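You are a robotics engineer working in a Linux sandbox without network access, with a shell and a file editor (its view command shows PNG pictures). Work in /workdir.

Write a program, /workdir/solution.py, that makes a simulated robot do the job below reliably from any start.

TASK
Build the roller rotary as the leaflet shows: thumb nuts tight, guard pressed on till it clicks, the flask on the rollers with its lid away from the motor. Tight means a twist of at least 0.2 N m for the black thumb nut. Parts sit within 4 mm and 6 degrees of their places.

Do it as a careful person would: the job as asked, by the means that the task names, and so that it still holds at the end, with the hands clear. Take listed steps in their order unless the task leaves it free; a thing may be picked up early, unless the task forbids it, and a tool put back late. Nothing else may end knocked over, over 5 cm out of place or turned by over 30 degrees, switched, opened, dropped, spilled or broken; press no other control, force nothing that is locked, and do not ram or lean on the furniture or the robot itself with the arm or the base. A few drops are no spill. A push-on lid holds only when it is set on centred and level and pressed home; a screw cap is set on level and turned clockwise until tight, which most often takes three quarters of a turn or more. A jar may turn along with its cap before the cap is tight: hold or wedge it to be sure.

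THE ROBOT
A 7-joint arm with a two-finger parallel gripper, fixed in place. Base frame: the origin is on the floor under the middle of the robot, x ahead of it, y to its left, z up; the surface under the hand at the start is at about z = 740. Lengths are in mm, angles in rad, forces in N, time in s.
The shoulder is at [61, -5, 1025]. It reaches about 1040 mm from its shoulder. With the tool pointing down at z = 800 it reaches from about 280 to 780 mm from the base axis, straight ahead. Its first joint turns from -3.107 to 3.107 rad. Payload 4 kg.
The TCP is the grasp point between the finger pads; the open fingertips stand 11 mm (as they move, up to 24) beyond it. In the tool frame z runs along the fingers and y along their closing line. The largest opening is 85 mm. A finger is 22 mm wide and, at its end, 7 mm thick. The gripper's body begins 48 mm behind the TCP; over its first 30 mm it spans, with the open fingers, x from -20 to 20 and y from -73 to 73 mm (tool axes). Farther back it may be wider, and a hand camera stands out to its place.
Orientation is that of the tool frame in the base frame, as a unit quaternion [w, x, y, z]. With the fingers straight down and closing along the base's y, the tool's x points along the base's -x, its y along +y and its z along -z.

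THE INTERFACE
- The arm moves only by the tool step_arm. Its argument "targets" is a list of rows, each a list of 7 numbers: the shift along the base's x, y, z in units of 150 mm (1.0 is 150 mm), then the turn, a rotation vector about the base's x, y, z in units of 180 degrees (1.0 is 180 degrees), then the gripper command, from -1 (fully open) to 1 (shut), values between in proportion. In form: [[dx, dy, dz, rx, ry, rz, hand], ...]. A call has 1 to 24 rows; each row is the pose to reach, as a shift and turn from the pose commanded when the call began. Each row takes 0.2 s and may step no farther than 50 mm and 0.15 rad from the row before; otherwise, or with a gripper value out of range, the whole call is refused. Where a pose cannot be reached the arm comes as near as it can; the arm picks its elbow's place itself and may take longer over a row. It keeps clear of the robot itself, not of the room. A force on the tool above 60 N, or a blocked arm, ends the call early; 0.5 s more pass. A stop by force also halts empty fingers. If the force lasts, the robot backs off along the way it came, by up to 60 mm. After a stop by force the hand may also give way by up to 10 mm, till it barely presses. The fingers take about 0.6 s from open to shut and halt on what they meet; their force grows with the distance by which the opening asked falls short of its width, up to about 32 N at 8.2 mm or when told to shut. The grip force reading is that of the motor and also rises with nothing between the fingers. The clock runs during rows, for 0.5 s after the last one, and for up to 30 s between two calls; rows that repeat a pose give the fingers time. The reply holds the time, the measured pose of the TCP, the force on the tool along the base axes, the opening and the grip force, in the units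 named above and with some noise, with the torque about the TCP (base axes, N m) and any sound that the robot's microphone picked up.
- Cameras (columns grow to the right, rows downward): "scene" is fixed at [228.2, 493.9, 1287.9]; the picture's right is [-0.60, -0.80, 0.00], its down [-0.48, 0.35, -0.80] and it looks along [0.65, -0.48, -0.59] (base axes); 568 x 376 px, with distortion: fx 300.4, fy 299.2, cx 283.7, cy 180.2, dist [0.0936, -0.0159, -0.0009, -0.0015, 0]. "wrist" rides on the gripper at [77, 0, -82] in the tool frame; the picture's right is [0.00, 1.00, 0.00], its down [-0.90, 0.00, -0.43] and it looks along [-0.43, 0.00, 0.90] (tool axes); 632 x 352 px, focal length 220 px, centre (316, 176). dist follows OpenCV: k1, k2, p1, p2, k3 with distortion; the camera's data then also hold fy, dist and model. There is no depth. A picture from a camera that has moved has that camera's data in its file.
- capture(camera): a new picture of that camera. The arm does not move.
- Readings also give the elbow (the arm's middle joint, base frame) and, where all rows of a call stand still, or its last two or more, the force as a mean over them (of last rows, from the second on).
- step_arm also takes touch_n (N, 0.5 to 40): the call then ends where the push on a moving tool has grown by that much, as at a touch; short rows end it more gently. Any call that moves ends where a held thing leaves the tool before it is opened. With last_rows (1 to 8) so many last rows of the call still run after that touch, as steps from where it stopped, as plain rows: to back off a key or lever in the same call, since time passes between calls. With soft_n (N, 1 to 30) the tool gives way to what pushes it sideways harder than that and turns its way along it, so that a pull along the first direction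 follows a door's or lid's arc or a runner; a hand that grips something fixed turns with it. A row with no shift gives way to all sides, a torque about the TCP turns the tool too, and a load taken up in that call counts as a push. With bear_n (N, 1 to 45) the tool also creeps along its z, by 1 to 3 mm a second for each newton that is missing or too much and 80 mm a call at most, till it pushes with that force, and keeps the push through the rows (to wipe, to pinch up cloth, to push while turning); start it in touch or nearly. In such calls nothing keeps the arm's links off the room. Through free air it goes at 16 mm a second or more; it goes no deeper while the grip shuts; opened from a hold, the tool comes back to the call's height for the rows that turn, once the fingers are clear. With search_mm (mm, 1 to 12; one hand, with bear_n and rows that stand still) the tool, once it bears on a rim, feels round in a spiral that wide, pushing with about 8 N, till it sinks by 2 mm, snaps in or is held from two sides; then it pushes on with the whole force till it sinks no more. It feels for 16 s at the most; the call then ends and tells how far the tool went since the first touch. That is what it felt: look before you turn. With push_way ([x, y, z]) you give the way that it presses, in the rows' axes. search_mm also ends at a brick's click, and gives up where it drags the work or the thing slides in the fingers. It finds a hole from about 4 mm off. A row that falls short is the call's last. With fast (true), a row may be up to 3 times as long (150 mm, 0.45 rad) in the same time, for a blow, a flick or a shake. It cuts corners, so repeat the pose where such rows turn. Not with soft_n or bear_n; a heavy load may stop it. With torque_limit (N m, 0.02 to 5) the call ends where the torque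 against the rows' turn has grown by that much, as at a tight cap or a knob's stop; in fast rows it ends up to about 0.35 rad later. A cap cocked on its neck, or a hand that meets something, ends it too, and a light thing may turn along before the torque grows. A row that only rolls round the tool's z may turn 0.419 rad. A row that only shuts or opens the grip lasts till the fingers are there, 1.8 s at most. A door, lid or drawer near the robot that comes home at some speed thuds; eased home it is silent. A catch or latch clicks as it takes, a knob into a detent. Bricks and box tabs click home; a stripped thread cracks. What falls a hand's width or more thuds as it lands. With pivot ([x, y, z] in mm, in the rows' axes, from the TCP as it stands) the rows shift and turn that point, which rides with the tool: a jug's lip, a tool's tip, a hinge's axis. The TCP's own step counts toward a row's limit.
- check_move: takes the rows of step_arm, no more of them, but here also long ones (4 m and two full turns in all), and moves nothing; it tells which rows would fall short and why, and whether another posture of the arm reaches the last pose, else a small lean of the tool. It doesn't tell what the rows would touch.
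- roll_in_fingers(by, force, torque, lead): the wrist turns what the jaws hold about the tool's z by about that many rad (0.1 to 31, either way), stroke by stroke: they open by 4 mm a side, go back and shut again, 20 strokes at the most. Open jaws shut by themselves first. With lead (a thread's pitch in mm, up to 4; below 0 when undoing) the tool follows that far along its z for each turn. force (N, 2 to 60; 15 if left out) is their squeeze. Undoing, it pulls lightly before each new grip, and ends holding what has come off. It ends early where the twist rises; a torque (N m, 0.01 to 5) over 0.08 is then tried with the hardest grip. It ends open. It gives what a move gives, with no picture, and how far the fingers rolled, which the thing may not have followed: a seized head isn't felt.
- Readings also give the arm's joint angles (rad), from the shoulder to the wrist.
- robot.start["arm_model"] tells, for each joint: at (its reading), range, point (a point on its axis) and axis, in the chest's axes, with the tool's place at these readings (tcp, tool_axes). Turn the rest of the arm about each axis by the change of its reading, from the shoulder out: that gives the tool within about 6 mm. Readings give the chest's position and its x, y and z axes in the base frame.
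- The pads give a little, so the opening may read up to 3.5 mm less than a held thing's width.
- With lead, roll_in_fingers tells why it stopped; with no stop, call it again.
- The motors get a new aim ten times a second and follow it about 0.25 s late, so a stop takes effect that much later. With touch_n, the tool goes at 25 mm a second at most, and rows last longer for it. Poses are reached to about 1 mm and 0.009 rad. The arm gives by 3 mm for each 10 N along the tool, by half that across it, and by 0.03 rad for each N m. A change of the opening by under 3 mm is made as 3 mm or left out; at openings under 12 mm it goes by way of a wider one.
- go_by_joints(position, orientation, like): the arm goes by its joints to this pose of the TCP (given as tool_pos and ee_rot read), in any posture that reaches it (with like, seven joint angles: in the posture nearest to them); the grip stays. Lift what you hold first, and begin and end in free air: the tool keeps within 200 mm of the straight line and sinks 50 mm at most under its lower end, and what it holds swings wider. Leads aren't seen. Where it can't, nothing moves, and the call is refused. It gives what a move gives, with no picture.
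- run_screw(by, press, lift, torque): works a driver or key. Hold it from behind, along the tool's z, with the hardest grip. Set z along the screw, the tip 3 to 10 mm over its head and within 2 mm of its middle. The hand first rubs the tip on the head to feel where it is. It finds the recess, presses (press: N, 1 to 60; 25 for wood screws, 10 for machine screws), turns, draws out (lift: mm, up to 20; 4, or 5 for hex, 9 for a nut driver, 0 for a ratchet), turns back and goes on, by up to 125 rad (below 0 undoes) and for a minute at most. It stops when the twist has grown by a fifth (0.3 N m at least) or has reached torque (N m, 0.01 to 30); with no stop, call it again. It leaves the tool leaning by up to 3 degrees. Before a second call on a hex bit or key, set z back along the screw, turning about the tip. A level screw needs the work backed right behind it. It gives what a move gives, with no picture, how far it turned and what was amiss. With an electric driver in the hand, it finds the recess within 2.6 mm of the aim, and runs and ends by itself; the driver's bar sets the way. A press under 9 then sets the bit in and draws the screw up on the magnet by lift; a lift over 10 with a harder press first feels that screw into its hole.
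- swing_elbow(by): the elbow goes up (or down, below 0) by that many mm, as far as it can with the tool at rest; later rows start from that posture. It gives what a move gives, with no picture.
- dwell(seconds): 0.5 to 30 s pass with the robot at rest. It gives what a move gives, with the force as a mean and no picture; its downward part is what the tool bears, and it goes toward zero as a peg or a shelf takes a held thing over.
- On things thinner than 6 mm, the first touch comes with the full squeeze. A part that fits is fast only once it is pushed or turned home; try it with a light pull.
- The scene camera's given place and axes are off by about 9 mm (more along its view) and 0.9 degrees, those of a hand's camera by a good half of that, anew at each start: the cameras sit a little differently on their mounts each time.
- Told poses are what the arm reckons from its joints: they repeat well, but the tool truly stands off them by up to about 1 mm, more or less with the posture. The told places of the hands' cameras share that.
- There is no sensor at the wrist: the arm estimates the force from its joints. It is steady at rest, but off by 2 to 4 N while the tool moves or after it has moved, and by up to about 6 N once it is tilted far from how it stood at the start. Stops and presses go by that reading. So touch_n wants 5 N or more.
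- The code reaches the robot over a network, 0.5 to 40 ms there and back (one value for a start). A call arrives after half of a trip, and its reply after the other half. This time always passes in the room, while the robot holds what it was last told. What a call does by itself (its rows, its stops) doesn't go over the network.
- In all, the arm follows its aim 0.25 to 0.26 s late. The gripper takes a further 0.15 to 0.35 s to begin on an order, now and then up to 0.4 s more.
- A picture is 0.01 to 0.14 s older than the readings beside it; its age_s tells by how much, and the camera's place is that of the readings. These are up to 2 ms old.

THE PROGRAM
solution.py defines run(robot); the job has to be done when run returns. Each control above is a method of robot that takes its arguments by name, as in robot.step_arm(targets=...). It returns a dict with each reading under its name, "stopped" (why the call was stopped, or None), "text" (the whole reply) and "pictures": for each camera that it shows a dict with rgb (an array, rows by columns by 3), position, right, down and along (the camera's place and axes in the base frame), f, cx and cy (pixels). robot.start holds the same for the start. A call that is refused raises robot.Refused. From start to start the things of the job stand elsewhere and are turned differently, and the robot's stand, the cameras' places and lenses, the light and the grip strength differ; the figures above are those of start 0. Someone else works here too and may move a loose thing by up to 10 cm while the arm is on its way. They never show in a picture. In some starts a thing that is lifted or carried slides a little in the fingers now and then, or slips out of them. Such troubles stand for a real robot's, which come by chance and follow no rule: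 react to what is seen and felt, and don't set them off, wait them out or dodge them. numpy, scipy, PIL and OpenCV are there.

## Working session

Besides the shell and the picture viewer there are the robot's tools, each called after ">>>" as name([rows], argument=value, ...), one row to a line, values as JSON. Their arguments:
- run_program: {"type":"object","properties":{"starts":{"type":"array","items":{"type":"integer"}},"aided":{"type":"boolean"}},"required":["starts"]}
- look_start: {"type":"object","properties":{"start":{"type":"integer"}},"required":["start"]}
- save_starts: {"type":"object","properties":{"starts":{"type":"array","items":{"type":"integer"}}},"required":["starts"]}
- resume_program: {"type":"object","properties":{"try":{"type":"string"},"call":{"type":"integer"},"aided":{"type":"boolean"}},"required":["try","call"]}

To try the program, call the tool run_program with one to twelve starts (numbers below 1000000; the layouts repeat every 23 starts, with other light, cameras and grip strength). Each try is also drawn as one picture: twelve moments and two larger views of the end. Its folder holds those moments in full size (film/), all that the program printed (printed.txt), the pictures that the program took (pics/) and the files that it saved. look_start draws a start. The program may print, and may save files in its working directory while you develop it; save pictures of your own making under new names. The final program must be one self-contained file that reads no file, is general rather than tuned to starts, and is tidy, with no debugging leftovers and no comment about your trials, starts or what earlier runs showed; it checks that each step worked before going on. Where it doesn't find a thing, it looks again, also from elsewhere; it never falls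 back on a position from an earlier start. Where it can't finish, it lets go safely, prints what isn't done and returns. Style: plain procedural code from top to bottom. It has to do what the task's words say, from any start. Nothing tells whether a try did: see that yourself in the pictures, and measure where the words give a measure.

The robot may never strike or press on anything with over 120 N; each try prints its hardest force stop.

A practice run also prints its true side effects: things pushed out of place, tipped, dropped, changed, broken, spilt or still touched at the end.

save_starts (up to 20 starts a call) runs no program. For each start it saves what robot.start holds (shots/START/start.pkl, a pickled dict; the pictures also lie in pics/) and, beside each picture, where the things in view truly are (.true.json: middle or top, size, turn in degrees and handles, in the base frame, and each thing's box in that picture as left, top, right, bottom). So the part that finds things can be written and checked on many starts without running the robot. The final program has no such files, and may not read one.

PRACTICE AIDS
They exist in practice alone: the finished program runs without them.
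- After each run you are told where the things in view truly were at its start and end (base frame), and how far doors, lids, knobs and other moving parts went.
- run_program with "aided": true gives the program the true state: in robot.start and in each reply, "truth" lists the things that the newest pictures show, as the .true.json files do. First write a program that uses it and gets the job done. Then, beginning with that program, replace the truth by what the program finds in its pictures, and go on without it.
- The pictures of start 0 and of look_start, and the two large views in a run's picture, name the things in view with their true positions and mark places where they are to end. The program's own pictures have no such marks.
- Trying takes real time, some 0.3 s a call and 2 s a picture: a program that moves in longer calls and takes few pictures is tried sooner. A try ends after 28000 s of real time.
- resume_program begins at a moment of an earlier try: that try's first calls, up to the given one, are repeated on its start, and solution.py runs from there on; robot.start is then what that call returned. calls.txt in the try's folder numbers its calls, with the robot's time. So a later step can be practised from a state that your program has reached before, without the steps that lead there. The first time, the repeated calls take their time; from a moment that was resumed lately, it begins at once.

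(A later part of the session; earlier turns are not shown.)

```bash
cd /workdir && cat src/c_vision.py src/d_arm.py
```

```text
# ---------------------------------------------------------------- fitting shapes to pictures

def project(view, points):
    """Pixels of points that are given in the camera's axes."""
    return points[..., :2] / np.maximum(points[..., 2:], 1.0) * view.f + view.centre


def sample(image, pixels):
    flat = pixels.reshape(-1, pixels.shape[-2], 2).astype(np.float32)
    values = cv2.remap(image, flat, None, cv2.INTER_LINEAR, borderMode=cv2.BORDER_REPLICATE)
    return values.reshape(pixels.shape[:-1] + image.shape[2:])


def in_sight(view, seen, others):
    """Which points show in the picture. They and the others, a list of (body, pose), are in the camera's axes."""
    pixels = project(view, seen)
    good = (seen[:, 2] > 30) & (pixels > 3).all(1) & (pixels < view.size - 4).all(1)
    good[good] = view.clear[tuple(np.rint(pixels[good]).astype(int).T[::-1])]
    for other, where in others:
        middle = where[:3, 3]
        along = np.clip(seen @ middle / (seen * seen).sum(1), 0, 1)
        close = good & (np.linalg.norm(middle - along[:, None] * seen, axis=1) < other.radius)
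        if close.any():
            back = inverse(where)
            good[close] = ~hidden(apply(back, seen[close]), back[:3, 3], other)
    return good


def outline(view, body, placed, others=None):
    """The edges that a body shows to the camera: their points in its axes, their pixels and their normals in the picture.

    With others, only those are given that nothing hides and that lie in the picture.
    """
    eye = inverse(placed)[:3, 3]
    to_eye = unit(eye - body.points)
    left, right = (to_eye * body.left).sum(1), (to_eye * body.right).sum(1)
    index = np.flatnonzero((left * right < 0) | (body.crease & (np.minimum(left, right) > 0.12)))
    if others is not None:
        index = index[in_sight(view, apply(placed, body.points[index]), others)]
    index = index[~hidden(body.points[index], eye, body)]
    seen = apply(placed, body.points[index])
    pixels = project(view, seen)
    run = project(view, seen + body.tangents[index] @ placed[:3, :3].T) - pixels
    long = np.linalg.norm(run, axis=1) > 0.3 * view.f / np.linalg.norm(seen, axis=1)
    return body.points[index][long], pixels[long], unit(run[long])[:, ::-1] * (1, -1)


def find_edges(view, pixels, normals, reach):
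    """For each pixel, how far off the likeliest edge lies along its normal, and that edge's contrast."""
    if not len(pixels):
        return np.zeros(0), np.zeros(0)
    steps = np.arange(-reach - 1.5, reach + 1.6, 0.5)
    line = pixels[:, None] + steps[:, None] * normals[:, None]
    aside = normals[:, None, ::-1] * (1, -1)
    profile = sum(sample(view.image, line + k * aside) for k in (-1, 0, 1)) / 3
    change = np.linalg.norm(profile[:, 4:] - profile[:, :-4], axis=2)
    contrast = change / (np.linalg.norm(profile[:, 4:] + profile[:, :-4], axis=2) / 2 + 25)
    before, at, after, steps = change[:, :-2], change[:, 1:-1], change[:, 2:], steps[3:-3]
    contrast = contrast[:, 1:-1] * ((at >= before) & (at > after))
    best = (np.sqrt(contrast) * np.exp(-0.5 * (steps / reach) ** 2)).argmax(1)
    before, at, after, contrast = (a[np.arange(len(best)), best] for a in (before, at, after, contrast))
    return steps[best] + np.clip(0.25 * (after - before) / np.maximum(2 * at - before - after, 1e-6), -0.5, 0.5), contrast


def fit(sights, spread, reaches):
    """Find the numbers x for which the edges of sights(x) lie on those in the pictures.

    sights(x) lists (view, body, its pose in the camera's axes, others); spread is how far each number may stray.
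    Returns x and the share of the edges that was met.
    """
    spread = np.array(spread, float)
    x, met = np.zeros(len(spread)), 0.0
    for reach in reaches:
        marks = []
        for view, body, placed, others in sights(x * spread):
            points, pixels, normals = outline(view, body, placed, others)
            offset, contrast = find_edges(view, pixels, normals, reach)
            marks.append((points, normals, (pixels * normals).sum(1) + offset, np.clip((contrast - 0.03) / 0.12, 0, 1)))
        trust = np.concatenate([m[3] for m in marks])
        if len(trust) < 8:
            return x * spread, 0.0

        def misses(trial):
            return np.concatenate([(project(view, apply(placed, points)) * normals).sum(1) - goal for
                                   (view, _, placed, _), (points, normals, goal, _) in zip(sights(trial * spread), marks)])

        miss = misses(x)
        slope = np.array([misses(x + step) - miss for step in 1e-3 * np.eye(len(x))]).T / 1e-3
        step = np.zeros(len(x))
        for scale in (0.6 * reach, 0.3 * reach, 0.2 * reach, 0.2 * reach):
            weight = trust / (1 + ((miss + slope @ step) / scale) ** 2) / max(1.0, reach / 2) ** 2
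            step = -np.linalg.solve(slope.T * weight @ slope + np.eye(len(x)), slope.T * weight @ miss + x)
        x += step
        met = float(np.mean((np.abs(miss + slope @ step) < 0.9) * np.minimum(3 * trust, 1)))
    return x * spread, met


# ---------------------------------------------------------------- pictures

HUES = {"red": (0, 11, 0.4), "orange": (22, 12, 0.45), "yellow": (45, 13, 0.45), "brass": (38, 15, 0.3),
        "blue": (218, 15, 0.4), "wood": (30, 20, 0.14)}  # hue, its spread, least saturation
GREYS = {"dark": (0, 0.82), "grey": (1.05, 99), "steel": (0.6, 99), "pale": (0.9, 99)}  # brightness


def make_view(picture, opening):
    """A picture of the hand camera, with what is needed to compare shapes with it."""
    axes = Rotation.from_matrix(np.array([picture["right"], picture["down"], picture["along"]]).T).as_matrix()
    rgb = np.ascontiguousarray(picture["rgb"], np.uint8)
    view = SimpleNamespace(told=pose(picture["position"], axes), f=picture["f"], rgb=rgb, opening=opening,
                           centre=np.array([picture["cx"], picture["cy"]]) - 0.5, size=np.array(rgb.shape[1::-1]),
                           image=cv2.GaussianBlur(rgb.astype(np.float32), (0, 0), 0.6))
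    view.field = cv2.GaussianBlur(edge_field(view.image), (0, 0), 1.0)
    mask_hand(view)
    return view


def cover(view, mask, body, placed, margin):
    """Clear a mask where a body stands in the picture."""
    for solid in body.solids:
        seen = apply(placed, solid.corners)
        near, far = seen[seen[:, 2] < 10], seen[seen[:, 2] >= 10]
        cuts = [a + (b - a) * (10 - a[2]) / (b[2] - a[2]) for a in near for b in far]
        if len(far):
            ring = cv2.convexHull(np.rint(project(view, np.vstack([far] + cuts))).astype(np.int32))
            cv2.fillConvexPoly(mask, ring, 0)
            cv2.polylines(mask, [ring], True, 0, 2 * margin + 1)


def mask_hand(view):
    mask = np.ones(view.size[::-1], np.uint8)
    fingers = hull(hand_shape(view.opening).solids[:7])
    cover(view, mask, fingers, inverse(MOUNT @ now.lens), 3 if now.calibrated else 20)
    view.clear = mask > 0


def camera(view):
    return view.told @ now.lens


def edge_field(image, floor=25):
    """Edges as vectors whose length is the edge's clearness and whose angle is twice its normal's."""
    dx, dy = (cv2.Sobel(image, -1, k, 1 - k) / 4 for k in (1, 0))
    field = np.dstack([(dx * dx - dy * dy).sum(2), 2 * (dx * dy).sum(2)])
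    size = np.maximum(np.linalg.norm(field, axis=2, keepdims=True), 1e-6)
    contrast = np.sqrt(size) / (np.linalg.norm(image, axis=2, keepdims=True) + floor)
    return field / size * np.clip((contrast - 0.03) / 0.15, 0, 1)


def has_colour(name, colours):
    """Which colours, given relative to the table's, go by this name."""
    hue, saturation, value = cv2.cvtColor(colours[None].astype(np.float32), cv2.COLOR_RGB2HSV)[0].T
    if name in HUES:
        middle, spread, least = HUES[name]
        return (np.abs(wrap((hue - middle) * DEG)) < spread * DEG) & (saturation > least)
    low, high = GREYS[name]
    return (saturation < 0.38) & (low < value) & (value < high)


def colour_share(views, body, places, others):
    """How much of a body has the right colour in the pictures, with each of its colours counting the same."""
    votes = {}
    for view, at, around in zip(views, places, others):
        facing = (unit(inverse(at)[:3, 3] - body.skin) * body.skin_normals).sum(1) > 0.35
        facing[facing] = in_sight(view, apply(at, body.skin[facing]), [*around, (body, at)])
        if facing.sum() > 2:
            centre = apply(camera(view) @ at, body.corners.mean(0))
            angles = np.arange(32) * np.pi / 16
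            ring = np.c_[centre[:2] + (body.radius + 8) * np.c_[np.cos(angles), np.sin(angles)], np.full(32, TABLE)]
            table = np.median(sample(view.image, project(view, apply(inverse(camera(view)), ring))), axis=0) + 1
            colours = sample(view.image, project(view, apply(at, body.skin[facing]))) / table
            for name in set(body.colours[facing]):
                votes.setdefault(name, []).extend(has_colour(name, colours[body.colours[facing] == name]))
    return float(np.mean([np.mean(v) for v in votes.values()])) if votes else 0.0
# ---------------------------------------------------------------- the arm

SHOULDER, UPPER_ARM, FOREARM, HAND_LENGTH = np.array([60.0, 0.0, 1024.8]), 420.8, 314.3, 309.5
DOWN = pose(turn=Y * np.pi)
MOUNT = pose((77, 0.7, -81), Rotation.from_matrix([[0, -0.9027, -0.4302], [1, 0, 0], [0, -0.4302, 0.9027]]).as_matrix())


def wrist_of(tools):
    return tools[..., :3, 3] - HAND_LENGTH * tools[..., :3, 2] - SHOULDER


def posture(tools):
    """The joint angles, with the elbow up, for one pose of the tool or an array of them."""
    wrist = wrist_of(tools)
    span = np.linalg.norm(wrist, axis=-1)
    first = np.arctan2(wrist[..., 1], wrist[..., 0])
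    elbow = np.arccos(np.clip((span ** 2 - UPPER_ARM ** 2 - FOREARM ** 2) / (2 * UPPER_ARM * FOREARM), -1, 1))
    second = np.arccos(wrist[..., 2] / span) - np.arctan2(FOREARM * np.sin(elbow), UPPER_ARM + FOREARM * np.cos(elbow))
    c, s, cp, sp = (f(a)[..., None] for a in (first, second + elbow) for f in (np.cos, np.sin))
    ahead, left, up = c * tools[..., 0, :3] + s * tools[..., 1, :3], c * tools[..., 1, :3] - s * tools[..., 0, :3], tools[..., 2, :3]
    across, along = cp * ahead - sp * up, sp * ahead + cp * up
    return np.stack([first, second, 0 * first, elbow, -np.arctan2(left[..., 2], across[..., 2]),
                     np.arccos(np.clip(along[..., 2], -1, 1)), -np.arctan2(-along[..., 1], along[..., 0])], -1)


def in_reach(tools, slack=3.0):
    wrist, angles = wrist_of(tools), np.abs(posture(tools))
    span = np.linalg.norm(wrist, axis=-1)
    return ((265 < span) & (span < UPPER_ARM + FOREARM - slack) & (wrist[..., 0] > 120) & (angles[..., 4] < 1.4) &
            (0.2 < angles[..., 5]) & (angles[..., 5] < 1.98) & (angles[..., 6] < 2.6))


def drawn_in(tool, slack=3.0):
    """The pose, moved level toward the robot as far as it takes to reach it."""
    wrist = wrist_of(tool)
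    excess = np.hypot(*wrist[:2]) - np.sqrt((UPPER_ARM + FOREARM - slack) ** 2 - wrist[2] ** 2)
    return shifted(tool, -unit(wrist * (1, 1, 0)) * max(excess, 0))


def upright(xyz, spin, lean=(0, 0, 0)):
    """A pose with the fingers down, spun about the vertical and then leaned by a rotation vector."""
    return pose(xyz, lean) @ pose(turn=Z * spin) @ DOWN


def spin_and_lean(tool):
    axis = np.cross(-Z, tool[:3, 2])
    lean = unit(axis) * np.arctan2(np.linalg.norm(axis), -tool[2, 2])
    return heading(pose(turn=-lean) @ tool @ DOWN), lean


def note(reply, aim=None):
    """Keep the newest readings, and the pose last commanded where that is known."""
    w, x, y, z = reply["ee_rot"]
    now.reply, now.tool = reply, pose(reply["tool_pos"], Rotation.from_quat([x, y, z, w]).as_matrix())
    now.aim = now.tool if aim is None or reply["stopped"] else aim
    return reply


def send(poses, **options):
    """Run the tool through poses. Tells whether it got to the end unstopped."""
    while poses:
        batch, poses = poses[:24], poses[24:]
        rows = [[*map(float, (p[:3, 3] - now.aim[:3, 3]) / 150), *map(float, turn_between(now.aim, p) / np.pi), now.grip]
                for p in batch]
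        note(now.robot.step_arm(targets=rows, **options), batch[-1])
        trace("send", len(batch), options, (now.tool - batch[-1])[:3, 3], turn_between(batch[-1], now.tool) * 1000, readings())
        if now.reply["stopped"]:
            return False
        if distance(now.tool, now.aim) > 15 and np.linalg.norm(now.reply["force"]) < 20:
            now.aim = now.tool
            return False
    return True


def line(start, end, stride):
    turn = turn_between(start, end)
    count = int(max(distance(start, end) / stride, np.linalg.norm(turn) / 0.1)) + 1
    return [pose(start[:3, 3] + (end - start)[:3, 3] * k, pose(turn=turn * k)[:3, :3] @ start[:3, :3])
            for k in np.arange(1, count + 1) / count]


def slide(end, stride=25, **options):
    """Move the tool straight to a pose. Tells whether it got there unstopped."""
    return send(line(now.aim, end, stride), **options)


def swing(start, end):
    """Poses from start to end that spin the hand the way round that its last joint allows."""
    (spin_a, lean_a), (spin_b, lean_b) = spin_and_lean(start), spin_and_lean(end)
    a, b = np.array(now.reply["joint angles"]), posture(end)
    expected = b[0] + b[4] + b[6] - (a[0] + a[4] + a[6] - a[2] * np.cos(a[1]))
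    spin = expected + wrap(spin_b - spin_a - expected)
    count = int(max(distance(start, end) / 40, (abs(spin) + np.linalg.norm(lean_b - lean_a)) / 0.13)) + 1
    return [drawn_in(upright(start[:3, 3] + (end - start)[:3, 3] * k, spin_a + spin * k, lean_a + (lean_b - lean_a) * k))
            for k in np.arange(1, count + 1) / count]


def by_joints(tool):
    x, y, z, w = Rotation.from_matrix(tool[:3, :3]).as_quat().tolist()
    note(now.robot.go_by_joints(position=tool[:3, 3].tolist(), orientation=[w, x, y, z], like=posture(tool).tolist()))


def set_opening(width):
    now.grip = float(np.clip(1 - width / 42.5, -1, 1))
    send([now.aim] * 3)


def opening():
    return round(float(np.clip(now.reply["gripper_width"], 0, 85)))
```

```bash
cd /workdir && cat src/e_find.py src/g_look.py
```

```text
# ---------------------------------------------------------------- finding things on the table

CELL = 3.0
LEAST_LIKENESS = dict(base=0.6, leaflet=0.5, rest=0.4, motor=0.45, block=0.55, roller=0.45, bar=0.5, nut=0.6, guard=0.5, flask=0.5)


def plan_view(views, window, level, known):
    """Edges and colours that the pictures agree on in a level plane, on a grid over the window (x0, x1, y0, y1)."""
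    xs, ys = np.arange(window[0], window[1], CELL / 2), np.arange(window[2], window[3], CELL / 2)
    grid = np.stack([*np.meshgrid(xs, ys), np.full((len(ys), len(xs)), level)], -1)
    total, weights = 0, 1e-3
    for view in views:
        to_camera = inverse(camera(view))
        mask = view.clear.astype(np.uint8)
        for body, where in known:
            cover(view, mask, body, to_camera @ where, 2)
        seen = apply(to_camera, grid).astype(np.float32)
        pixels = project(view, seen).astype(np.float32)
        steep = (camera(view)[2, 3] - level) / np.linalg.norm(seen, axis=2)
        weight = cv2.remap(mask, pixels, None, cv2.INTER_NEAREST) * (seen[..., 2] > 30) * steep ** 4
        image = sample(view.image, pixels)
        total = total + np.dstack([edge_field(image), image]) * weight[..., None]
        weights = weights + weight[..., None]
    return cv2.resize((total / weights).astype(np.float32), None, fx=0.5, fy=0.5, interpolation=cv2.INTER_AREA)


def colour_map(plan, name):
    """Where a plan view shows a colour."""
    colours = plan[..., 2:] + 1
    brightness = colours.mean(2)
    tint = np.median((colours / brightness[..., None])[brightness > 10], axis=0) if brightness.max() > 10 else 1
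    table = cv2.medianBlur(np.minimum(brightness, 255).astype(np.uint8), 35)[..., None] * tint + 1
    return has_colour(name, (colours / table).reshape(-1, 3)).reshape(brightness.shape).astype(np.float32)


def sweep(plan, body, lying, window, turns):
    """Poses of a body that lies so, the likeliest first: its top is compared with the plan view at every place and turn."""
    up = lying[2, :3]
    eye = inverse(lying)[:3, 3] + 5000 * up
    facing = np.sort([body.left @ up, body.right @ up], axis=0)
    edges = np.flatnonzero((facing[1] > 0.1) & (body.crease | (facing[0] < 0.1)) & (np.abs(body.tangents @ up) < 0.5) &
                           ~hidden(body.points, eye, body))
    edges = edges[::len(edges) // 90 + 1]
    top = (body.skin_normals @ up > 0.5) & ~hidden(body.skin, eye, body)
    patches = [np.flatnonzero(top & (body.colours == name)) for name in sorted(set(body.colours[top]))]
    patches = [patch[np.linspace(0, len(patch) - 1, 9).astype(int)] for patch in patches]
    pad = int(2 * body.radius / CELL)

    @functools.cache
    def layer(level, what):
        image = plan(TABLE + level)
        return np.pad(cv2.GaussianBlur(image[..., what] if what in (0, 1) else colour_map(image, what), (0, 0), 0.8), pad)

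    def under(point, what):
        i, j = np.rint(point[:2] / CELL).astype(int) + pad
        return layer(round(point[2] / 10) * 10, what)[j:-2 * pad + j or None, i:-2 * pad + i or None]

    best, best_turn = 0, 0
    for turn in turns:
        at = pose(turn=Z * turn) @ lying
        tangents = body.tangents[edges] @ at[:3, :3].T
        angles = (2 * np.arctan2(tangents[:, 0], -tangents[:, 1])).astype(np.float32)
        met = sum(np.cos(a) * under(p, 0) + np.sin(a) * under(p, 1) for p, a in zip(apply(at, body.points[edges]), angles))
        colour = sum(under(apply(at, body.skin[k]), body.colours[k]) for patch in patches for k in patch)
        score = met / len(edges) * (0.15 + colour / (9 * len(patches)))
        best, best_turn = np.maximum(best, score), np.where(score > best, turn, best_turn)
    peaks = sorted(np.argwhere((best == cv2.dilate(best, np.ones((7, 7)))) & (best > 0.04)), key=lambda p: -best[tuple(p)])
    return [pose((window[0] + (i + 0.25) * CELL, window[2] + (j + 0.25) * CELL, TABLE), Z * best_turn[j, i]) @ lying
            for j, i in peaks[:100]]


def screens():
    """The known things whose share of a picture holds nothing new."""
    return [(SHAPES[t.kind], t.at) for t in now.things if t.kind not in ("rest", "base")]


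def planner(views, window):
    known = screens()
    return functools.cache(lambda level: plan_view(views, window, level, known))


def nudged(at, body, by):
    """The pose, shifted and turned about the body's middle."""
    middle = apply(at, body.corners.mean(0))
    return pose(middle + by[:3], by[3:6]) @ pose(-middle) @ at


def around(view, but=None):
    """The known things that could hide something in a picture, in the camera's axes."""
    return [(SHAPES[t.kind], inverse(camera(view)) @ t.at) for t in now.things if t is not but and t.kind != "rest"]


def best_views(views, body, at, count, but=None):
    """The pictures that show most of a body, and nearest."""
    points = body.points[::max(1, len(body.points) // 40)]
    worth = []
    for view in views:
        placed = inverse(camera(view)) @ at
        share = in_sight(view, apply(placed, points), around(view, but)).mean()
        worth.append((share > 0.2) * share / np.linalg.norm(placed[:3, 3]) ** 2)
    return [views[k] for k in np.argsort(worth)[::-1][:count] if worth[k] > 0]


def grope(kind, at, views, shifts, turns):
    """Of the poses that these level shifts and turns make of a guess, the one whose outline meets most edges."""
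    body, sights = SHAPES[kind], []
    for view in views:
        back, mask = inverse(camera(view)), np.pad(view.clear[1:-1, 1:-1], 1).astype(np.uint8)
        for other, where in screens():
            cover(view, mask, other, back @ where, 2)
        points, _, normals = outline(view, body, back @ at)
        every = len(points) // 90 + 1
        angles = 2 * np.arctan2(normals[::every, 1], normals[::every, 0])
        sights.append((view, view.field * mask[..., None], back, points[::every], angles))
    best = (-np.inf, at)
    for turn in turns:
        turned, score = nudged(at, body, np.r_[0, 0, 0, Z * turn]), np.zeros(len(shifts))
        for view, edges, back, points, angles in sights:
            field = sample(edges, project(view, apply(back @ turned, points) + (shifts @ back[:3, :3].T)[:, None]))
            score += (field[..., 0] * np.cos(angles) + field[..., 1] * np.sin(angles)).mean(1)
        best = max(best, (score.max(), shifted(turned, shifts[score.argmax()])), key=lambda b: b[0])
    return best[1]


def level_grid(along, across, step, turn=0.0):
    u, v = np.meshgrid(np.arange(-along, along + 0.1, step), np.arange(-across, across + 0.1, step))
    return apply(pose(turn=Z * turn), np.c_[u.ravel(), v.ravel(), 0 * u.ravel()])


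def refine(kind, at, views, spread, reaches, but=None):
    """The pose near the given one that fits the pictures best, and how like the kind it looks there (0 to 1)."""
    body = SHAPES[kind]
    if not views:
        return at, 0.0
    backs, others = [inverse(camera(v)) for v in views], [around(v, but) for v in views]
    by, met = fit(lambda x: [(v, body, back @ nudged(at, body, x), o) for v, back, o in zip(views, backs, others)],
                  spread, reaches)
    at = nudged(at, body, by)
    return at, met * (0.3 + 0.7 * colour_share(views, body, [back @ at for back in backs], others))


def play(kind, shift):
    """How far a thing that lies on the table may be from a guess: shifts, then turns."""
    rolls = kind in ("roller", "flask")
    return [shift, shift, 2 * shift if rolls else 0.7] + [0.03 * shift if rolls else 0.004] * 2 + [0.03 * shift]


def overlaps(kind, at, thing):
    """Whether a body at this pose would stand within another thing."""
    a, b, relative = SHAPES[kind], SHAPES[thing.kind], inverse(thing.at) @ at
    return distance(at, thing.at) < a.radius + b.radius and (
        inside(apply(relative, a.cloud), b, -2.5).mean() > 0.05 or inside(apply(inverse(relative), b.cloud), a, -2.5).mean() > 0.05
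        or (kind == thing.kind and np.linalg.norm(apply(relative, a.corners.mean(0)) - a.corners.mean(0)) < 15))


def find(wanted, views, window, any_way=False):
    """Add to the known things those of the wanted kinds (with their numbers) that the pictures show in a window."""
    plan, guesses = planner(views, window), []
    for kind, count in wanted.items():
        body, vague = SHAPES[kind], kind in ("flask", "rest")
        for up, height in LYING[kind] if any_way else LYING[kind][:1]:
            steps = 1 if kind == "nut" and up[2] else 4 * int(body.radius / 5 + 3)
            peaks = sweep(plan, body, lying_pose(up, height), window, np.arange(steps) * 2 * np.pi / steps)
            for at in itertools.islice((p for p in peaks if is_free(kind, p)), count + (6 if vague else 3)):
                near = best_views(views, body, at, 3)
                for turn in turns_about(Z, 2 if kind in ("motor", "flask", "rest") else 1):
                    guess = pose(at[:3, 3], turn[:3, :3] @ at[:3, :3])
                    if vague:
                        guess = grope(kind, guess, near, level_grid(24, 24, 3), np.arange(-15, 16, 5) * DEG)
                    guesses.append((kind, *refine(kind, guess, near, play(kind, 3), (5, 3, 2, 2))))
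    admit(guesses, dict(wanted))


def is_free(kind, at):
    return not any(overlaps(kind, at, t) for t in now.things if (kind == "rest") == (t.kind == "rest") or t.kind == "leaflet")


def admit(guesses, wanted):
    """Take the likeliest guesses (kind, pose, likeness) among the known things."""
    now.guesses += guesses
    for kind, at, likeness in sorted(guesses, key=lambda g: -g[2]):
        if wanted[kind] and likeness > LEAST_LIKENESS[kind] and is_free(kind, at):
            now.things.append(SimpleNamespace(kind=kind, at=at, done=False, likeness=likeness))
            wanted[kind] -= 1


def find_leaflets(views):
    """Add the standing leaflets to the known things, one by one, going by their foot lines."""
    window, body = (500, 1100, -760, 640), SHAPES["leaflet"]
    foot, count = shape([box((-210, 210), (-96, -94), (0, 1), "steel")]), 0
    while count < len(now.things):
        count, guesses = len(now.things), []
        for at in sweep(planner(views, window), foot, pose(), window, np.arange(-120, -60, 1.5) * DEG)[:8]:
            at = grope("leaflet", at, views, level_grid(240, 4, 4, heading(at)), np.array([-1, 0, 1]) * DEG)
            near = best_views(views, body, at, 5)
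            guesses.append(("leaflet", *refine("leaflet", at, near, [5, 5, 1, 0.003, 0.003, 0.02], (5, 3, 2))))
        admit(guesses, {"leaflet": 1})


def calibrate(views, at, reaches):
    """Fit the base's pose and the hand camera's true place on its mount together. Returns that pose and the fit."""
    body, lens = SHAPES["base"], now.lens

    def base_at(x):
        return shifted(at @ pose(turn=Z * x[8]), (x[6], x[7], 0))

    x, met = fit(lambda x: [(v, body, inverse(v.told @ lens @ pose(x[:3], x[3:6])) @ base_at(x), around(v)) for v in views],
                 [6] * 3 + [0.012] * 3 + [5, 5, 0.03], reaches)
    return base_at(x), lens @ pose(x[:3], x[3:6]), met


def find_base(one_way, other_way):
    """Find the base in pictures that were taken with the hand spun two opposite ways, and calibrate the camera on it."""
    window, plate = (330, 950, -450, 500), shape(SHAPES["base"].solids[:1])
    first, second = (sweep(planner(views, window), plate, pose(), window, np.arange(0, 180, 2.5) * DEG)[:4]
                     for views in (one_way, other_way))
    fits = []
    for a, b in itertools.product(first, second):
        if distance(a, b) < 40 and abs(np.sin(heading(a) - heading(b))) < 0.1:
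            error = (b - a)[:3, 3] / 2
            now.lens = pose(one_way[0].told[:3, :3].T @ error)
            fits += [calibrate(one_way + other_way, shifted(a, error) @ turn, (8, 6, 4, 3, 2, 2)) for turn in turns_about(Z, 2)]
    at, now.lens, met = max(fits, key=lambda f: f[2], default=(None, pose(), 0))
    now.fits = [round(f[2], 2) for f in fits]
    if met > LEAST_LIKENESS["base"]:
        now.calibrated = True
        for view in one_way + other_way:
            mask_hand(view)
        return at
# ---------------------------------------------------------------- looking

COUNTS = dict(motor=1, block=2, roller=2, bar=2, nut=4, guard=1, flask=1, rest=1)
WHOLE_TABLE = (280, 1000, -620, 700)


def look():
    view = make_view(now.robot.capture(camera="wrist")["pictures"]["wrist"], opening())
    trace_view(view)
    return view


def look_from(tool):
    travel(drawn_in(tool))
    return look()


def missing():
    counts = {kind: count - sum(t.kind == kind for t in now.things) for kind, count in COUNTS.items()}
    return {kind: count for kind, count in counts.items() if count}


def find_missing(views, window, any_way=False):
    """Find the parts that aren't known: first those with clear edges, then the others in what is left of the pictures."""
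    for vague in (False, True):
        find({kind: count for kind, count in missing().items() if (kind in ("flask", "rest")) == vague}, views, window, any_way)


def scan_table(shift=0):
    """Pictures of the whole table: one row of them going left, and one coming back with the hand spun round."""
    rows = (90, [(500, -480), (570, -260), (590, -40), (590, 180), (550, 400)]), (270, [(470, 530), (520, 320), (500, 100), (500, -120), (500, -340)])
    return [[look_from(upright((x - shift / 2, y + shift, 1000), spin * DEG)) for x, y in row] for spin, row in rows]


def survey():
    """Find the base, calibrate the camera on it, and find everything else."""
    by_joints(upright((480, -150, 1030), 90 * DEG))
    for shift in (0, 90, -70):
        there, back = scan_table(shift)
        at = find_base(there, back)
        if at is not None:
            break
    else:
        raise Trouble("the base was not found")
    now.base = SimpleNamespace(kind="base", at=at, done=True)
    now.things.append(now.base)
    find_leaflets(there + back)
    find_missing(there + back, WHOLE_TABLE)
    close = [look_from(upright((*at[:2, 3], 915), spin * DEG) @ pose(-25 * X)) for spin in (270, 180, 90)]
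    now.base.at, now.lens, _ = calibrate(there + back + close, at, (4, 3, 2, 2))
    trace("survey", now.lens[:3, 3], [(t.kind, t.at[:3, 3].round().tolist()) for t in now.things], missing())


def take_stock(views, window):
    """Bring the loose things in a window up to date: follow those that are still about there, and find the others anew."""
    for thing in [t for t in now.things if not t.done and t.kind in COUNTS]:
        near = best_views(views, SHAPES[thing.kind], thing.at, 3, thing)
        if near and window[0] < thing.at[0, 3] < window[1] and window[2] < thing.at[1, 3] < window[3]:
            thing.at, likeness = refine(thing.kind, thing.at, near, play(thing.kind, 3), (5, 3, 2, 2), thing)
            if likeness < LEAST_LIKENESS[thing.kind]:
                forget(thing)
    find_missing(views, window, any_way=True)
    trace("stock", [(t.kind, t.at[:3, 3].round().tolist()) for t in now.things if not t.done], missing())


def forget(thing):
    now.things = [t for t in now.things if t is not thing]


def look_around(place):
    """Look at the table round a place from two sides."""
    x, y = np.clip(place[0], 420, 620), place[1]
    set_opening(85)
    spins = sorted((90, 270), key=lambda spin: abs(posture(upright((x, y, 990), spin * DEG))[6] - now.reply["joint angles"][6]))
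    views = [look_from(upright((x, y, 990), spin * DEG) @ pose(20 * X)) for spin in spins]
    take_stock(views, (max(place[0] - 220, WHOLE_TABLE[0]), place[0] + 220, y - 220, y + 220))


def loose_part(kind):
    """The nearest loose part of a kind; the table is searched again where none is known."""
    for shift in (60, -60, None):
        parts = [t for t in now.things if t.kind == kind and not t.done]
        if parts:
            return min(parts, key=lambda t: distance(t.at, now.tool))
        if shift:
            set_opening(85)
            take_stock(sum(scan_table(shift), []), WHOLE_TABLE)
    raise Trouble(f"no loose {kind} was found")
```

```bash
cd /workdir && cat src/f_plan.py src/h_handle.py src/i_job.py dev/resume.py dev/x.py dev/tracing.py
```

```text
# ---------------------------------------------------------------- planning grasps and ways

CARRY_HEIGHT = TABLE + 72  # above every loose part


def obstacles(but=None):
    return np.vstack([np.zeros((0, 3))] + [apply(t.at, SHAPES[t.kind].cloud) for t in now.things if t is not but])


def touches(body, at, cloud, margin):
    """Whether a body at a pose comes within the margin of any point of a cloud."""
    points = apply(inverse(at), cloud)
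    close = ((points > body.corners.min(0) - margin) & (points < body.corners.max(0) + margin)).all(1)
    return inside(points[close], body, margin).any()


def lowest(body, at):
    return apply(at, body.corners)[:, 2].min()


def hand_clear(tool, width, cloud, margin):
    hand = hand_shape(min(85, round(width)))
    return lowest(hand, tool) > TABLE + min(margin, 1.5) and not touches(hand, tool, cloud, margin)


@functools.cache
def grasps(kind):
    """Every grasp of a kind: the tool's pose in the part's axes, the width, the pinched point, and how poor the grasp is."""
    found = []
    for rank, (point, closing, width, depths) in enumerate(PINCHES[kind]):
        for side, pitch, depth in itertools.product(BOTH, np.arange(0, 360, 5) * DEG, depths):
            way = pose(turn=closing * pitch)[:3, :3] @ (X if closing[2] else -Z)
            if kind in ("roller", "flask") and way[2] > -0.5:
                continue
            tool = pose(point + way * (depth - fingertip(width)), np.array([np.cross(side * closing, way), side * closing, way]).T)
            found.append((tool, width, point, 0.04 * min(rank, 3) + 0.02 * (depths[0] - depth)))
    return SimpleNamespace(**{name: np.array(column) for name, column in zip(("tools", "widths", "points", "costs"), zip(*found))})


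def levelled(kind, at):
    """A round part's pose, turned about its own axis so that its grasps come from straight above."""
    if kind not in AXES or abs(at[2, :3] @ AXES[kind]) > 0.7:
        return at
    axis = AXES[kind]
    start = Z if axis[0] else X
    return at @ pose(turn=axis * np.arctan2(at[2, :3] @ np.cross(axis, start), at[2, :3] @ start))


def strain(tools, most_lean):
    """How awkward poses of the tool are; infinite for those that won't do."""
    lean = np.arccos(np.clip(-tools[..., 2, 2], -1, 1))
    cost, good = np.full(lean.shape, np.inf), lean < most_lean * DEG
    angles = np.abs(posture(tools[good]))
    cost[good] = np.where(in_reach(tools[good]), lean[good] + lean[good] ** 2 + 0.01 * angles[:, 6] + 0.05 * angles[:, 4], np.inf)
    return cost


def stand(kind, at, most_lean=56, rolls=(0,), rise=0):
    """A place of a part, with the tool's pose and its cost for each turn that leaves the part alike and each grasp.

    Rolls tilt the jaws against the part's faces, to reach farther; rise is the way straight up that must be in reach too.
    """
    grips, tools, extra = grasps(kind), [], []
    for roll in rolls:
        pinched = np.array([pose((0, 0, (p - g[:3, 3]) @ g[:3, 2])) for g, p in zip(grips.tools, grips.points)])
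        rolled = grips.tools @ pinched @ pose(turn=X * roll * DEG) @ np.linalg.inv(pinched)
        tools += [levelled(kind, at) @ turn @ rolled for turn in ALIKE[kind]]
        extra += [0.015 * abs(roll)] * len(ALIKE[kind])
    tools = np.array(tools)
    costs = np.maximum(strain(tools, most_lean), strain(pose(Z * rise) @ tools, most_lean)) + np.array(extra)[:, None]
    return SimpleNamespace(kind=kind, at=at, tools=tools, costs=costs, least=costs.min(0), tried={})


def approach(place, grasp, cloud):
    """The best pose of the tool for a grasp at a place with the hand clear of all else, and the opening to come or leave with."""
    if grasp not in place.tried:
        place.tried[grasp] = None
        width, own = grasps(place.kind).widths[grasp], apply(place.at, SHAPES[place.kind].cloud)
        order = [k for k in np.argsort(place.costs[:, grasp])[:20] if np.isfinite(place.costs[k, grasp])]
        choices = itertools.product(order, ((20, 4, 0), (12, 2.5, 0.03), (7, 1, 0.1)))
        for k, (spare, margin, _) in sorted(choices, key=lambda c: place.costs[c[0], grasp] + c[1][2]):
            tool = place.tools[k, grasp]
            if (hand_clear(tool, width, cloud, margin) and hand_clear(tool, width + spare, own, 0.5) and
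                    all(hand_clear(tool @ pose(-Z * back), width + spare, cloud, margin) for back in (0, 20, 45))):
                place.tried[grasp] = SimpleNamespace(tool=tool, opening=width + spare, width=width, grasp=grasp)
                break
    return place.tried[grasp]


def move_cost(start, end):
    return start.least + end.least + grasps(start.kind).costs


def link(start, end, cloud):
    """How to take a part at one place so that it can be put down at another; None where no grasp serves both."""
    costs = move_cost(start, end)
    for grasp in np.argsort(costs)[:40]:
        if np.isfinite(costs[grasp]) and approach(end, grasp, cloud) and approach(start, grasp, cloud):
            return approach(start, grasp, cloud), approach(end, grasp, cloud)


def free_spots(cloud, radius):
    """The two best free patches of the table, well in reach, for a thing of this radius."""
    spots = np.array([(x, y) for x in range(400, 641, 30) for y in range(-330, 451, 30) if np.hypot(x, y) < 640])
    room = np.array([np.linalg.norm(cloud[:, :2] - spot, axis=1).min() for spot in spots]) - radius
    worth = np.minimum(room, 70) + 5 * np.minimum(room - 10, 0) - 0.1 * np.linalg.norm(spots - (540, now.base.at[1, 3]), axis=1)
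    best = spots[worth.argmax()]
    return best, spots[np.where(np.linalg.norm(spots - best, axis=1) > 100, worth, -np.inf).argmax()]


def stages(kind, cloud):
    """Places on free patches of the table to lay a part down on, in each way that it can lie."""
    body, places = SHAPES[kind], []
    for spot, (up, height), turn in itertools.product(free_spots(cloud, body.radius), LYING[kind], turns_about(Z, 12)):
        at = turn @ lying_pose(up, height)
        at = shifted(at, (*(spot - apply(at, body.corners.mean(0))[:2]), TABLE))
        if not touches(body, at, cloud, 8):
            places.append(stand(kind, at))
    return places


def route(part, seat):
    """How to take a part next, and the place on the table where it goes first if no one grasp gets it to its seat."""
    cloud = obstacles(part)
    start = stand(part.kind, part.at, rolls=(0,) if part.kind in AXES else (0, -3, 3, -6, 6, -9, 9, -12, 12))
    end = stand(part.kind, seat.at, seat.most_lean, rise=seat.rise)
    if link(start, end, cloud):
        return *link(start, end, cloud), None
    places = stages(part.kind, cloud)
    for count in (1, 2):
        ways = [(start, *between, end) for between in itertools.permutations(places, count)]
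        costs = np.array([sum(move_cost(a, b).min() for a, b in zip(way, way[1:])) for way in ways])
        for k in np.argsort(costs)[:150]:
            if np.isfinite(costs[k]) and all(link(a, b, cloud) for a, b in zip(ways[k], ways[k][1:])):
                return *link(start, ways[k][1], cloud), ways[k][1]
    raise Trouble(f"no grasp gets the {part.kind} to its place")


def travel(goal):
    """Go to a pose through free air, over everything and round the leaflets."""
    cloud, start = obstacles(now.held), now.aim
    bodies = [(hand_shape(opening()), pose())] + ([(SHAPES[now.held.kind], now.hold)] if now.held else [])

    def crowded(tool, margin, floor):
        return any(lowest(body, tool @ at) < floor or touches(body, tool @ at, cloud, margin) for body, at in bodies)

    def aloft(tool, height, pull):
        return drawn_in(shifted(tool, Z * (height - tool[2, 3]) - pull * unit(wrist_of(tool) * (1, 1, 0))))

    for rise, pull in sorted(itertools.product((0, 25, 50, 90, 140, 200), (0, 50, 120, 200)), key=sum):
        top = max(start[2, 3], goal[2, 3]) + rise
        first, last = aloft(start, top, pull), aloft(goal, top, pull)
        up, across, down = line(start, first, 30), swing(first, last), line(last, goal, 30)
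        if not any(crowded(p, 10, CARRY_HEIGHT - 8) for p in across) and not any(crowded(p, 0, TABLE) for p in up + down):
            break
    else:
        raise Trouble("no free way was found for the hand")
    trace("travel", rise, pull)
    if not send(up * (distance(start, first) > 1) + across + down):
        raise Trouble(f"the arm was stopped on its way ({now.reply['stopped']})")
    if abs(now.reply["joint angles"][2]) > 0.5:
        note(now.robot.swing_elbow(by=200), now.aim)
# ---------------------------------------------------------------- taking and putting

def follow(part, view, shift):
    """Bring a part's pose up to date from one close picture."""
    reaches = (8, 5, 3, 2, 2) if shift > 1 else (5, 3, 2)
    at, likeness = refine(part.kind, part.at, [view], play(part.kind, shift), reaches, part)
    trace("follow", part.kind, (at - part.at)[:3, 3], turn_between(part.at, at) / DEG, likeness)
    if likeness < LEAST_LIKENESS[part.kind] - 0.1:
        raise Trouble(f"the {part.kind} is not where it was")
    change, part.at = at @ inverse(part.at), at
    return change


def pick(part, take):
    """Take a part and lift it clear. It is looked at from above and once more from between the fingers."""
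    if abs(opening() - take.opening) > 3:
        set_opening(take.opening)
    above = take.tool @ pose(-75 * Z)
    view = look_from(shifted(above, Z * max(0, CARRY_HEIGHT - lowest(hand_shape(opening()), above))))
    point = apply(take.tool, Z * fingertip(take.width))
    change = follow(part, view, 2)
    tool = drawn_in(pose(apply(change, point), Z * heading(change)) @ pose(-point) @ take.tool, 1.5)
    ready = drawn_in(tool @ pose(-45 * Z))
    if not (slide(ready) and slide(tool, 15, touch_n=10)) and distance(now.tool, tool) > 2.5:
        raise Trouble(f"the hand met something on its way to the {part.kind}")
    follow(part, look(), 1)
    set_opening(0)
    if not take.width - 4.5 < now.reply["gripper_width"] < take.width + 3:
        set_opening(take.opening)
        raise Trouble(f"the grasp missed the {part.kind}")
    now.held, now.hold = part, between_pads(inverse(now.tool) @ part.at, part.kind, take.grasp)
    now.width = now.reply["gripper_width"]
    rise = CARRY_HEIGHT - min(lowest(SHAPES[part.kind], part.at), lowest(hand_shape(opening()), now.tool))
    if not send([drawn_in(shifted(now.aim, Z * h)) for h in (4, 12, *np.linspace(25, max(rise, 30), 4))]):
        raise Trouble(f"the {part.kind} did not come up ({now.reply['stopped']})")


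def between_pads(hold, kind, grasp):
    """A part's pose in the hand once the pads have centred and squared it: the planned one, shifted and pitched."""
    planned, point = inverse(grasps(kind).tools[grasp]), grasps(kind).points[grasp]
    hold = nearest_alike(kind, hold, planned)
    square = pose(turn=Y * turn_between(planned, hold)[1]) @ planned
    return shifted(square, (apply(hold, point) - apply(square, point)) * (1, 0, 1))


def nearest_alike(kind, at, other):
    """Of the poses that look the same as this one, the one that is turned least from another."""
    best = max((at @ turn for turn in ALIKE[kind]), key=lambda p: np.trace(p[:3, :3].T @ other[:3, :3]))
    if kind in AXES:
        return best @ pose(turn=AXES[kind] * (turn_between(best, other) @ best[:3, :3] @ AXES[kind]))
    return best


def still_held():
    return now.held is not None and now.reply["gripper_width"] > now.width / 2


def check_hold(view):
    """Measure how the held part sits in the fingers; it may have slid or swung in them."""
    part, body = now.held, SHAPES[now.held.kind]
    if not still_held():
        raise Trouble(f"the {part.kind} slipped out of the fingers")
    to_camera, pinch = inverse(MOUNT @ now.lens), pose(Z * (fingertip(opening()) - 8))

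    def measure(shift, depth, pitch):
        def hold(x):
            return pinch @ pose(x[:3] + (shift, 0, depth), x[3:] + Y * pitch * DEG) @ inverse(pinch) @ now.hold

        x, met = fit(lambda x: [(view, body, to_camera @ hold(x), ())], [3, 0.7, 3, 0.006, 0.06, 0.006], (8, 5, 3, 2, 2))
        trace("hold", (shift, depth, pitch), x[:3], x[3:] / DEG, met) if met > 0.6 or not (shift or depth or pitch) else 0
        return met, hold(x)

    met, hold = measure(0, 0, 0)
    if met < 0.75:
        met, hold = max((measure(*start) for start in itertools.product((0, -6, 6), (0, 6), (0, -8, 8, -18, 18))), key=lambda m: m[0])
    if met < 0.5:
        raise Trouble(f"the {part.kind} does not sit in the fingers as it should")
    now.hold, part.at = hold, view.told @ inverse(MOUNT) @ hold


def base_seen(view):
    """The base's pose as this picture shows it, which shares the errors of all else that is measured in it."""
    at, likeness = refine("base", now.base.at, [view], [1, 1, 0.7, 0.001, 0.001, 0.004], (3, 2, 2), now.base)
    trace("base", (at - now.base.at)[:3, 3], turn_between(now.base.at, at) / DEG, likeness)
    return at if likeness > 0.3 else now.base.at


def tool_for(at, near):
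    """The tool's pose that puts the held part there, turned as little as may be from a given one."""
    return nearest_alike(now.held.kind, at, near @ now.hold) @ inverse(now.hold)


def let_go(width):
    """Open the fingers and draw them back."""
    if now.held:
        now.held.at, now.held = now.tool @ now.hold, None
    set_opening(width)
    send([drawn_in(now.aim @ pose(-Z * back)) for back in (4, 10, 20, 40, 60)])


def lay_down(part, put):
    """Put the held part down on the table."""
    travel(drawn_in(shifted(put.tool, Z * (CARRY_HEIGHT - TABLE))))
    check_hold(look())
    tool = tool_for(put.tool @ inverse(grasps(part.kind).tools[put.grasp]), put.tool)
    tool = shifted(tool, Z * (TABLE - lowest(SHAPES[part.kind], tool @ now.hold)))
    if not slide(shifted(tool, 45 * Z)):
        raise Trouble(f"the {part.kind} was not laid down ({now.reply['stopped']})")
    slide(shifted(tool, -2 * Z), 10, touch_n=6)
    if now.tool[2, 3] > tool[2, 3] + 5 or not still_held():
        raise Trouble(f"the {part.kind} was not laid down ({now.reply['stopped']})")
    let_go(put.opening)


def insert(part, seat, put):
    """Lower the held part into its seat, looking again after each time that it catches on something."""
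    travel(drawn_in(shifted(put.tool, Z * (seat.rise + 8))))
    for attempt in range(4):
        view = look()
        check_hold(view)
        tool = tool_for(base_seen(view) @ inverse(now.base.at) @ seat.at, put.tool)
        if not slide(drawn_in(shifted(tool, Z * seat.rise), 0.5), 6):
            raise Trouble(f"the arm was stopped over the seat ({now.reply['stopped']})")
        slide(shifted(tool, -Z * seat.push), 10, touch_n=12)
        short = now.tool[2, 3] - tool[2, 3]
        trace("insert", part.kind, attempt, "short", short, (now.tool - tool)[:2, 3])
        if not still_held():
            raise Trouble(f"the {part.kind} slipped out of the fingers")
        if short < seat.slack:
            return
        slide(drawn_in(shifted(tool, Z * (seat.rise + 8))))
    raise Trouble(f"the {part.kind} does not go into its seat")


def bring(part, seat):
    """Bring a part into its seat, by way of the table where the grasp has to change. The fingers stay shut on it."""
    for _ in range(4):
        take, put, stage = route(part, seat)
        trace("route", part.kind, part.at[:3, 3], "stage" if stage else "direct", [np.r_[spin_and_lean(t.tool)][:3] / DEG for t in (take, put)], take.opening, put.opening)
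        pick(part, take)
        if not stage:
            insert(part, seat, put)
            return put
        lay_down(part, put)
    raise Trouble(f"the {part.kind} could not be brought into a good grasp")


def recover(part):
    """Get the hand free and empty after a trouble, and find out where the part now is."""
    if still_held():
        send([drawn_in(shifted(now.aim, Z * h)) for h in np.linspace(10, max(20, TABLE + 105 - lowest(SHAPES[part.kind], now.tool @ now.hold)), 6)])
        put_aside(part)
    else:
        if now.held:
            part.at, now.held = shifted(now.tool @ now.hold, Z * (TABLE - lowest(SHAPES[part.kind], now.tool @ now.hold))), None
        send([drawn_in(now.aim @ pose(-Z * back)) for back in (8, 20, 40, 70)])
    look_around(part.at[:3, 3])


def put_aside(part):
    """Lay the held part on a free patch of the table in whichever way it is nearest to lying, going down by touch."""
    spot, at = free_spots(obstacles(part), SHAPES[part.kind].radius)[0], now.tool @ now.hold
    ups = [turn[:3, :3] @ up for up, _ in LYING[part.kind] for turn in ALIKE[part.kind]]
    up = at[:3, :3] @ max(ups, key=lambda u: at[2, :3] @ u)
    spin, lean = spin_and_lean(pose(turn=unit(np.cross(up, Z)) * np.arccos(min(1, up[2]))) @ now.tool)
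    tools = np.array([pose((*spot, TABLE + 60), Z * turn) @ upright((0, 0, 0), spin, lean) for turn in np.arange(12) * np.pi / 6])
    tool = tools[strain(tools, 90).argmin()]
    tool = shifted(tool, Z * (TABLE - lowest(SHAPES[part.kind], tool @ now.hold)))
    travel(shifted(tool, Z * (CARRY_HEIGHT - TABLE)))
    slide(shifted(tool, -10 * Z), 10, touch_n=6)
    let_go(min(85, now.width + 20))
# ---------------------------------------------------------------- the job

def seat_of(kind, place, rise, most_lean=16, push=2.0, slack=2.5, drop=0.0):
    """Where a part belongs on the base, and how it is brought there.

    It comes straight down over rise, with the tool leaning by most_lean at most, to drop over its place. The hand aims
    deeper than that by push; if it stops higher by more than slack, the part has caught on something.
    """
    return SimpleNamespace(kind=kind, place=place, at=now.base.at @ place @ pose(Z * drop), rise=rise, most_lean=most_lean,
                           push=push, slack=slack)


def check_seated(part, seat, view=None):
    """Make sure by a picture that a part sits in its seat."""
    view = view or look()
    goal = base_seen(view) @ seat.place
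    at, likeness = refine(part.kind, goal, [view], [2, 2, 2, 0.03, 0.03, 0.03], (6, 4, 3, 2, 2), part)
    trace("seated", part.kind, (inverse(goal) @ at)[:3, 3], turn_between(goal, at) / DEG, likeness)
    part.at = now.base.at @ inverse(goal @ inverse(seat.place)) @ at


def set_in(part, seat):
    let_go(bring(part, seat).opening)
    check_seated(part, seat)


def screw_on(part, seat):
    put = bring(part, seat)
    for k in range(5):
        note(now.robot.roll_in_fingers(by=31, force=20, torque=0.3, lead=1.25))
        trace("roll", now.reply["text"])
        if now.reply["stopped"]:
            break
    now.held = None
    part.at = now.base.at @ seat.place
    let_go(put.opening)
    check_seated(part, seat)


def steps():
    """The leaflet's steps in their order: what is to be done, how, and where."""
    across = Z * 90 * DEG
    yield "the motor in its pocket", set_in, seat_of("motor", pose((POCKET_X, 0, PLATE_TOP + 21)), 16)
    for x in STUD_XS:
        yield "a bearing block on its studs", set_in, seat_of("block", pose((x, 0, PLATE_TOP), across), 74)
    for side in BOTH:
        yield "a roller in its notches", set_in, seat_of("roller", pose((24.7, side * ROLLER_Y, ROLLER_Z)), 22)
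    for x in STUD_XS:
        yield "a keeper bar on its studs", set_in, seat_of("bar", pose((x, 0, 67), across), 21, push=0, drop=3)
    for x, side in itertools.product(STUD_XS, BOTH):
        yield "a thumb nut tight", screw_on, seat_of("nut", pose((x, side * STUD_Y, 72)), 9, 3.5, push=6, slack=9, drop=6)


def do_step(how, seat):
    for tries_left in range(5, -1, -1):
        part = loose_part(seat.kind)
        try:
            how(part, seat)
            part.done = True
            return
        except Trouble as trouble:
            trace("TROUBLE", trouble)
            if not tries_left:
                raise
            print(f"Trying again: {trouble}.")
            recover(part)


def begin(robot):
    now.robot, now.grip, now.lens, now.calibrated, now.things, now.held = robot, -1.0, pose(), False, [], None
    now.guesses = []
    note(robot.start)


def run(robot):
    begin(robot)
    survey()
    for what, how, seat in steps():
        do_step(how, seat)
import glob
def restore(robot,run,n):
    begin(robot)
    d=pickle.load(open(glob.glob(f'/workdir/runs/{run}*/v{n:03d}.pkl')[0],'rb')); now.lens=d['lens']; now.calibrated=True
    now.things=[SimpleNamespace(kind=k,at=at,done=dn) for k,at,dn,h in d['things']]; now.hold=d['hold']
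    now.base=[t for t in now.things if t.kind=='base'][0]; now.grip=1-now.reply['gripper_width']/42.5 if now.reply['gripper_width']<85 else -1.
def run(robot):
    restore(robot,'009_start0',35)
    for t in now.things:
        if t.kind=='leaflet': t.done=True
    for what,how,seat in list(steps())[7:9]: do_step(how,seat)
import pickle,time
np.set_printoptions(suppress=True,precision=2,linewidth=220)
_log=[None]; _t0=time.time(); _views=[]
def _f(a):
    if isinstance(a,(float,np.floating)): return f'{a:.2f}'
    return str(a)
def trace(*a):
    if _log[0] is None: _log[0]=open('log.txt','w',buffering=1)
    print(f"[{getattr(now,'reply',{}).get('t',0):.0f}|{time.time()-_t0:.0f}]",*map(_f,a),file=_log[0])
def readings():
    r=now.reply
    extra={k:v for k,v in r.items() if 'sound' in k and v}
    return f"F{np.round(r['force']).astype(int).tolist()} w{r['gripper_width']} j{np.round(r['joint angles'],1).tolist()} {r['stopped'] or ''} {extra or ''}"
def trace_view(v):
    _views.append(1); n=len(_views)
    trace('view',n)
    pickle.dump(dict(jpg=cv2.imencode('.png',v.rgb)[1],told=v.told,f=v.f,centre=v.centre,opening=v.opening,lens=now.lens,calibrated=now.calibrated,tool=now.tool,
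        things=[(t.kind,t.at,t.done,t is now.held) for t in now.things],hold=getattr(now,'hold',None)),open(f'v{n:03d}.pkl','wb'))
```

>>> resume_program(try="009_start0", call=138, aided=true)

```text
start 0: the program ran to its end; ended at 642 s after 47 calls; force stops 0; side effects: none; picture: runs/010_start0/film.png
truly, at the start (base frame, mm): rotary base middle [619.0, 123.0, 780.0], turned -93.0 degrees; drive motor middle [613.0, -324.0, 761.0], turned -94.0 degrees; bearing block middle [436.0, 124.0, 765.0], turned -175.0 degrees; keeper bar middle [482.0, -165.0, 745.0], turned 124.0 degrees; bearing block middle [366.0, -236.0, 765.0], turned -155.0 degrees; keeper bar middle [735.0, -75.0, 745.0], turned -93.0 degrees; blue roller middle [629.0, 408.0, 765.0], turned -90.0 degrees; blue roller middle [691.0, 408.0, 765.0], turned -90.0 degrees; steel flask middle [875.0, 396.0, 767.0], turned -127.0 degrees; black thumb nut middle [723.0, 163.0, 750.0], turned 65.0 degrees; black thumb nut middle [356.0, -55.0, 750.0], turned 136.0 degrees; black thumb nut middle [432.0, -9.0, 750.0], turned -34.0 degrees; black thumb nut middle [490.0, 193.0, 750.0], turned -140.0 degrees; wheel guard middle [642.0, -171.0, 751.0], turned 76.0 degrees
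truly, at the end (base frame, mm): rotary base middle [619.0, 123.0, 780.0], turned -93.0 degrees; drive motor middle [625.0, 220.0, 773.0], turned -93.0 degrees; bearing block middle [622.0, 170.0, 777.0], turned 177.0 degrees; keeper bar middle [612.0, 7.0, 807.0], turned 177.0 degrees; bearing block middle [612.0, 6.0, 777.0], turned 177.0 degrees; keeper bar middle [621.0, 170.0, 807.0], turned -3.0 degrees; blue roller middle [597.0, 99.0, 793.0], turned -93.0 degrees; blue roller middle [639.0, 96.0, 793.0], turned -93.0 degrees; steel flask middle [875.0, 396.0, 767.0], turned -127.0 degrees; black thumb nut middle [723.0, 163.0, 750.0], turned 65.0 degrees; black thumb nut middle [356.0, -55.0, 750.0], turned 136.0 degrees; black thumb nut middle [579.0, 172.0, 822.0], turned -41.0 degrees; black thumb nut middle [665.0, 167.0, 822.0], turned -165.0 degrees; wheel guard middle [642.0, -171.0, 751.0], turned 76.0 degrees; rotary leaflet middle [866.0, 104.0, 873.0], turned -90.0 degrees; roller rest middle [697.0, 406.0, 749.0], turned -90.0 degrees
truly, parts that move: brown gift box left lid wing turns from 90 (shut) to 0 (open) degrees: 0 at the start, 0 to 0 on the way, 0 at the end; brown gift box lid flap turns from 90 (shut) to 0 (open) degrees: 0 at the start, 0 to 0 on the way, 0 at the end; brown gift box lid turns from 90 (shut) to 0 (open) degrees: 0 at the start, 0 to 0 on the way, 0 at the end
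Trying again: the nut is not where it was.
```

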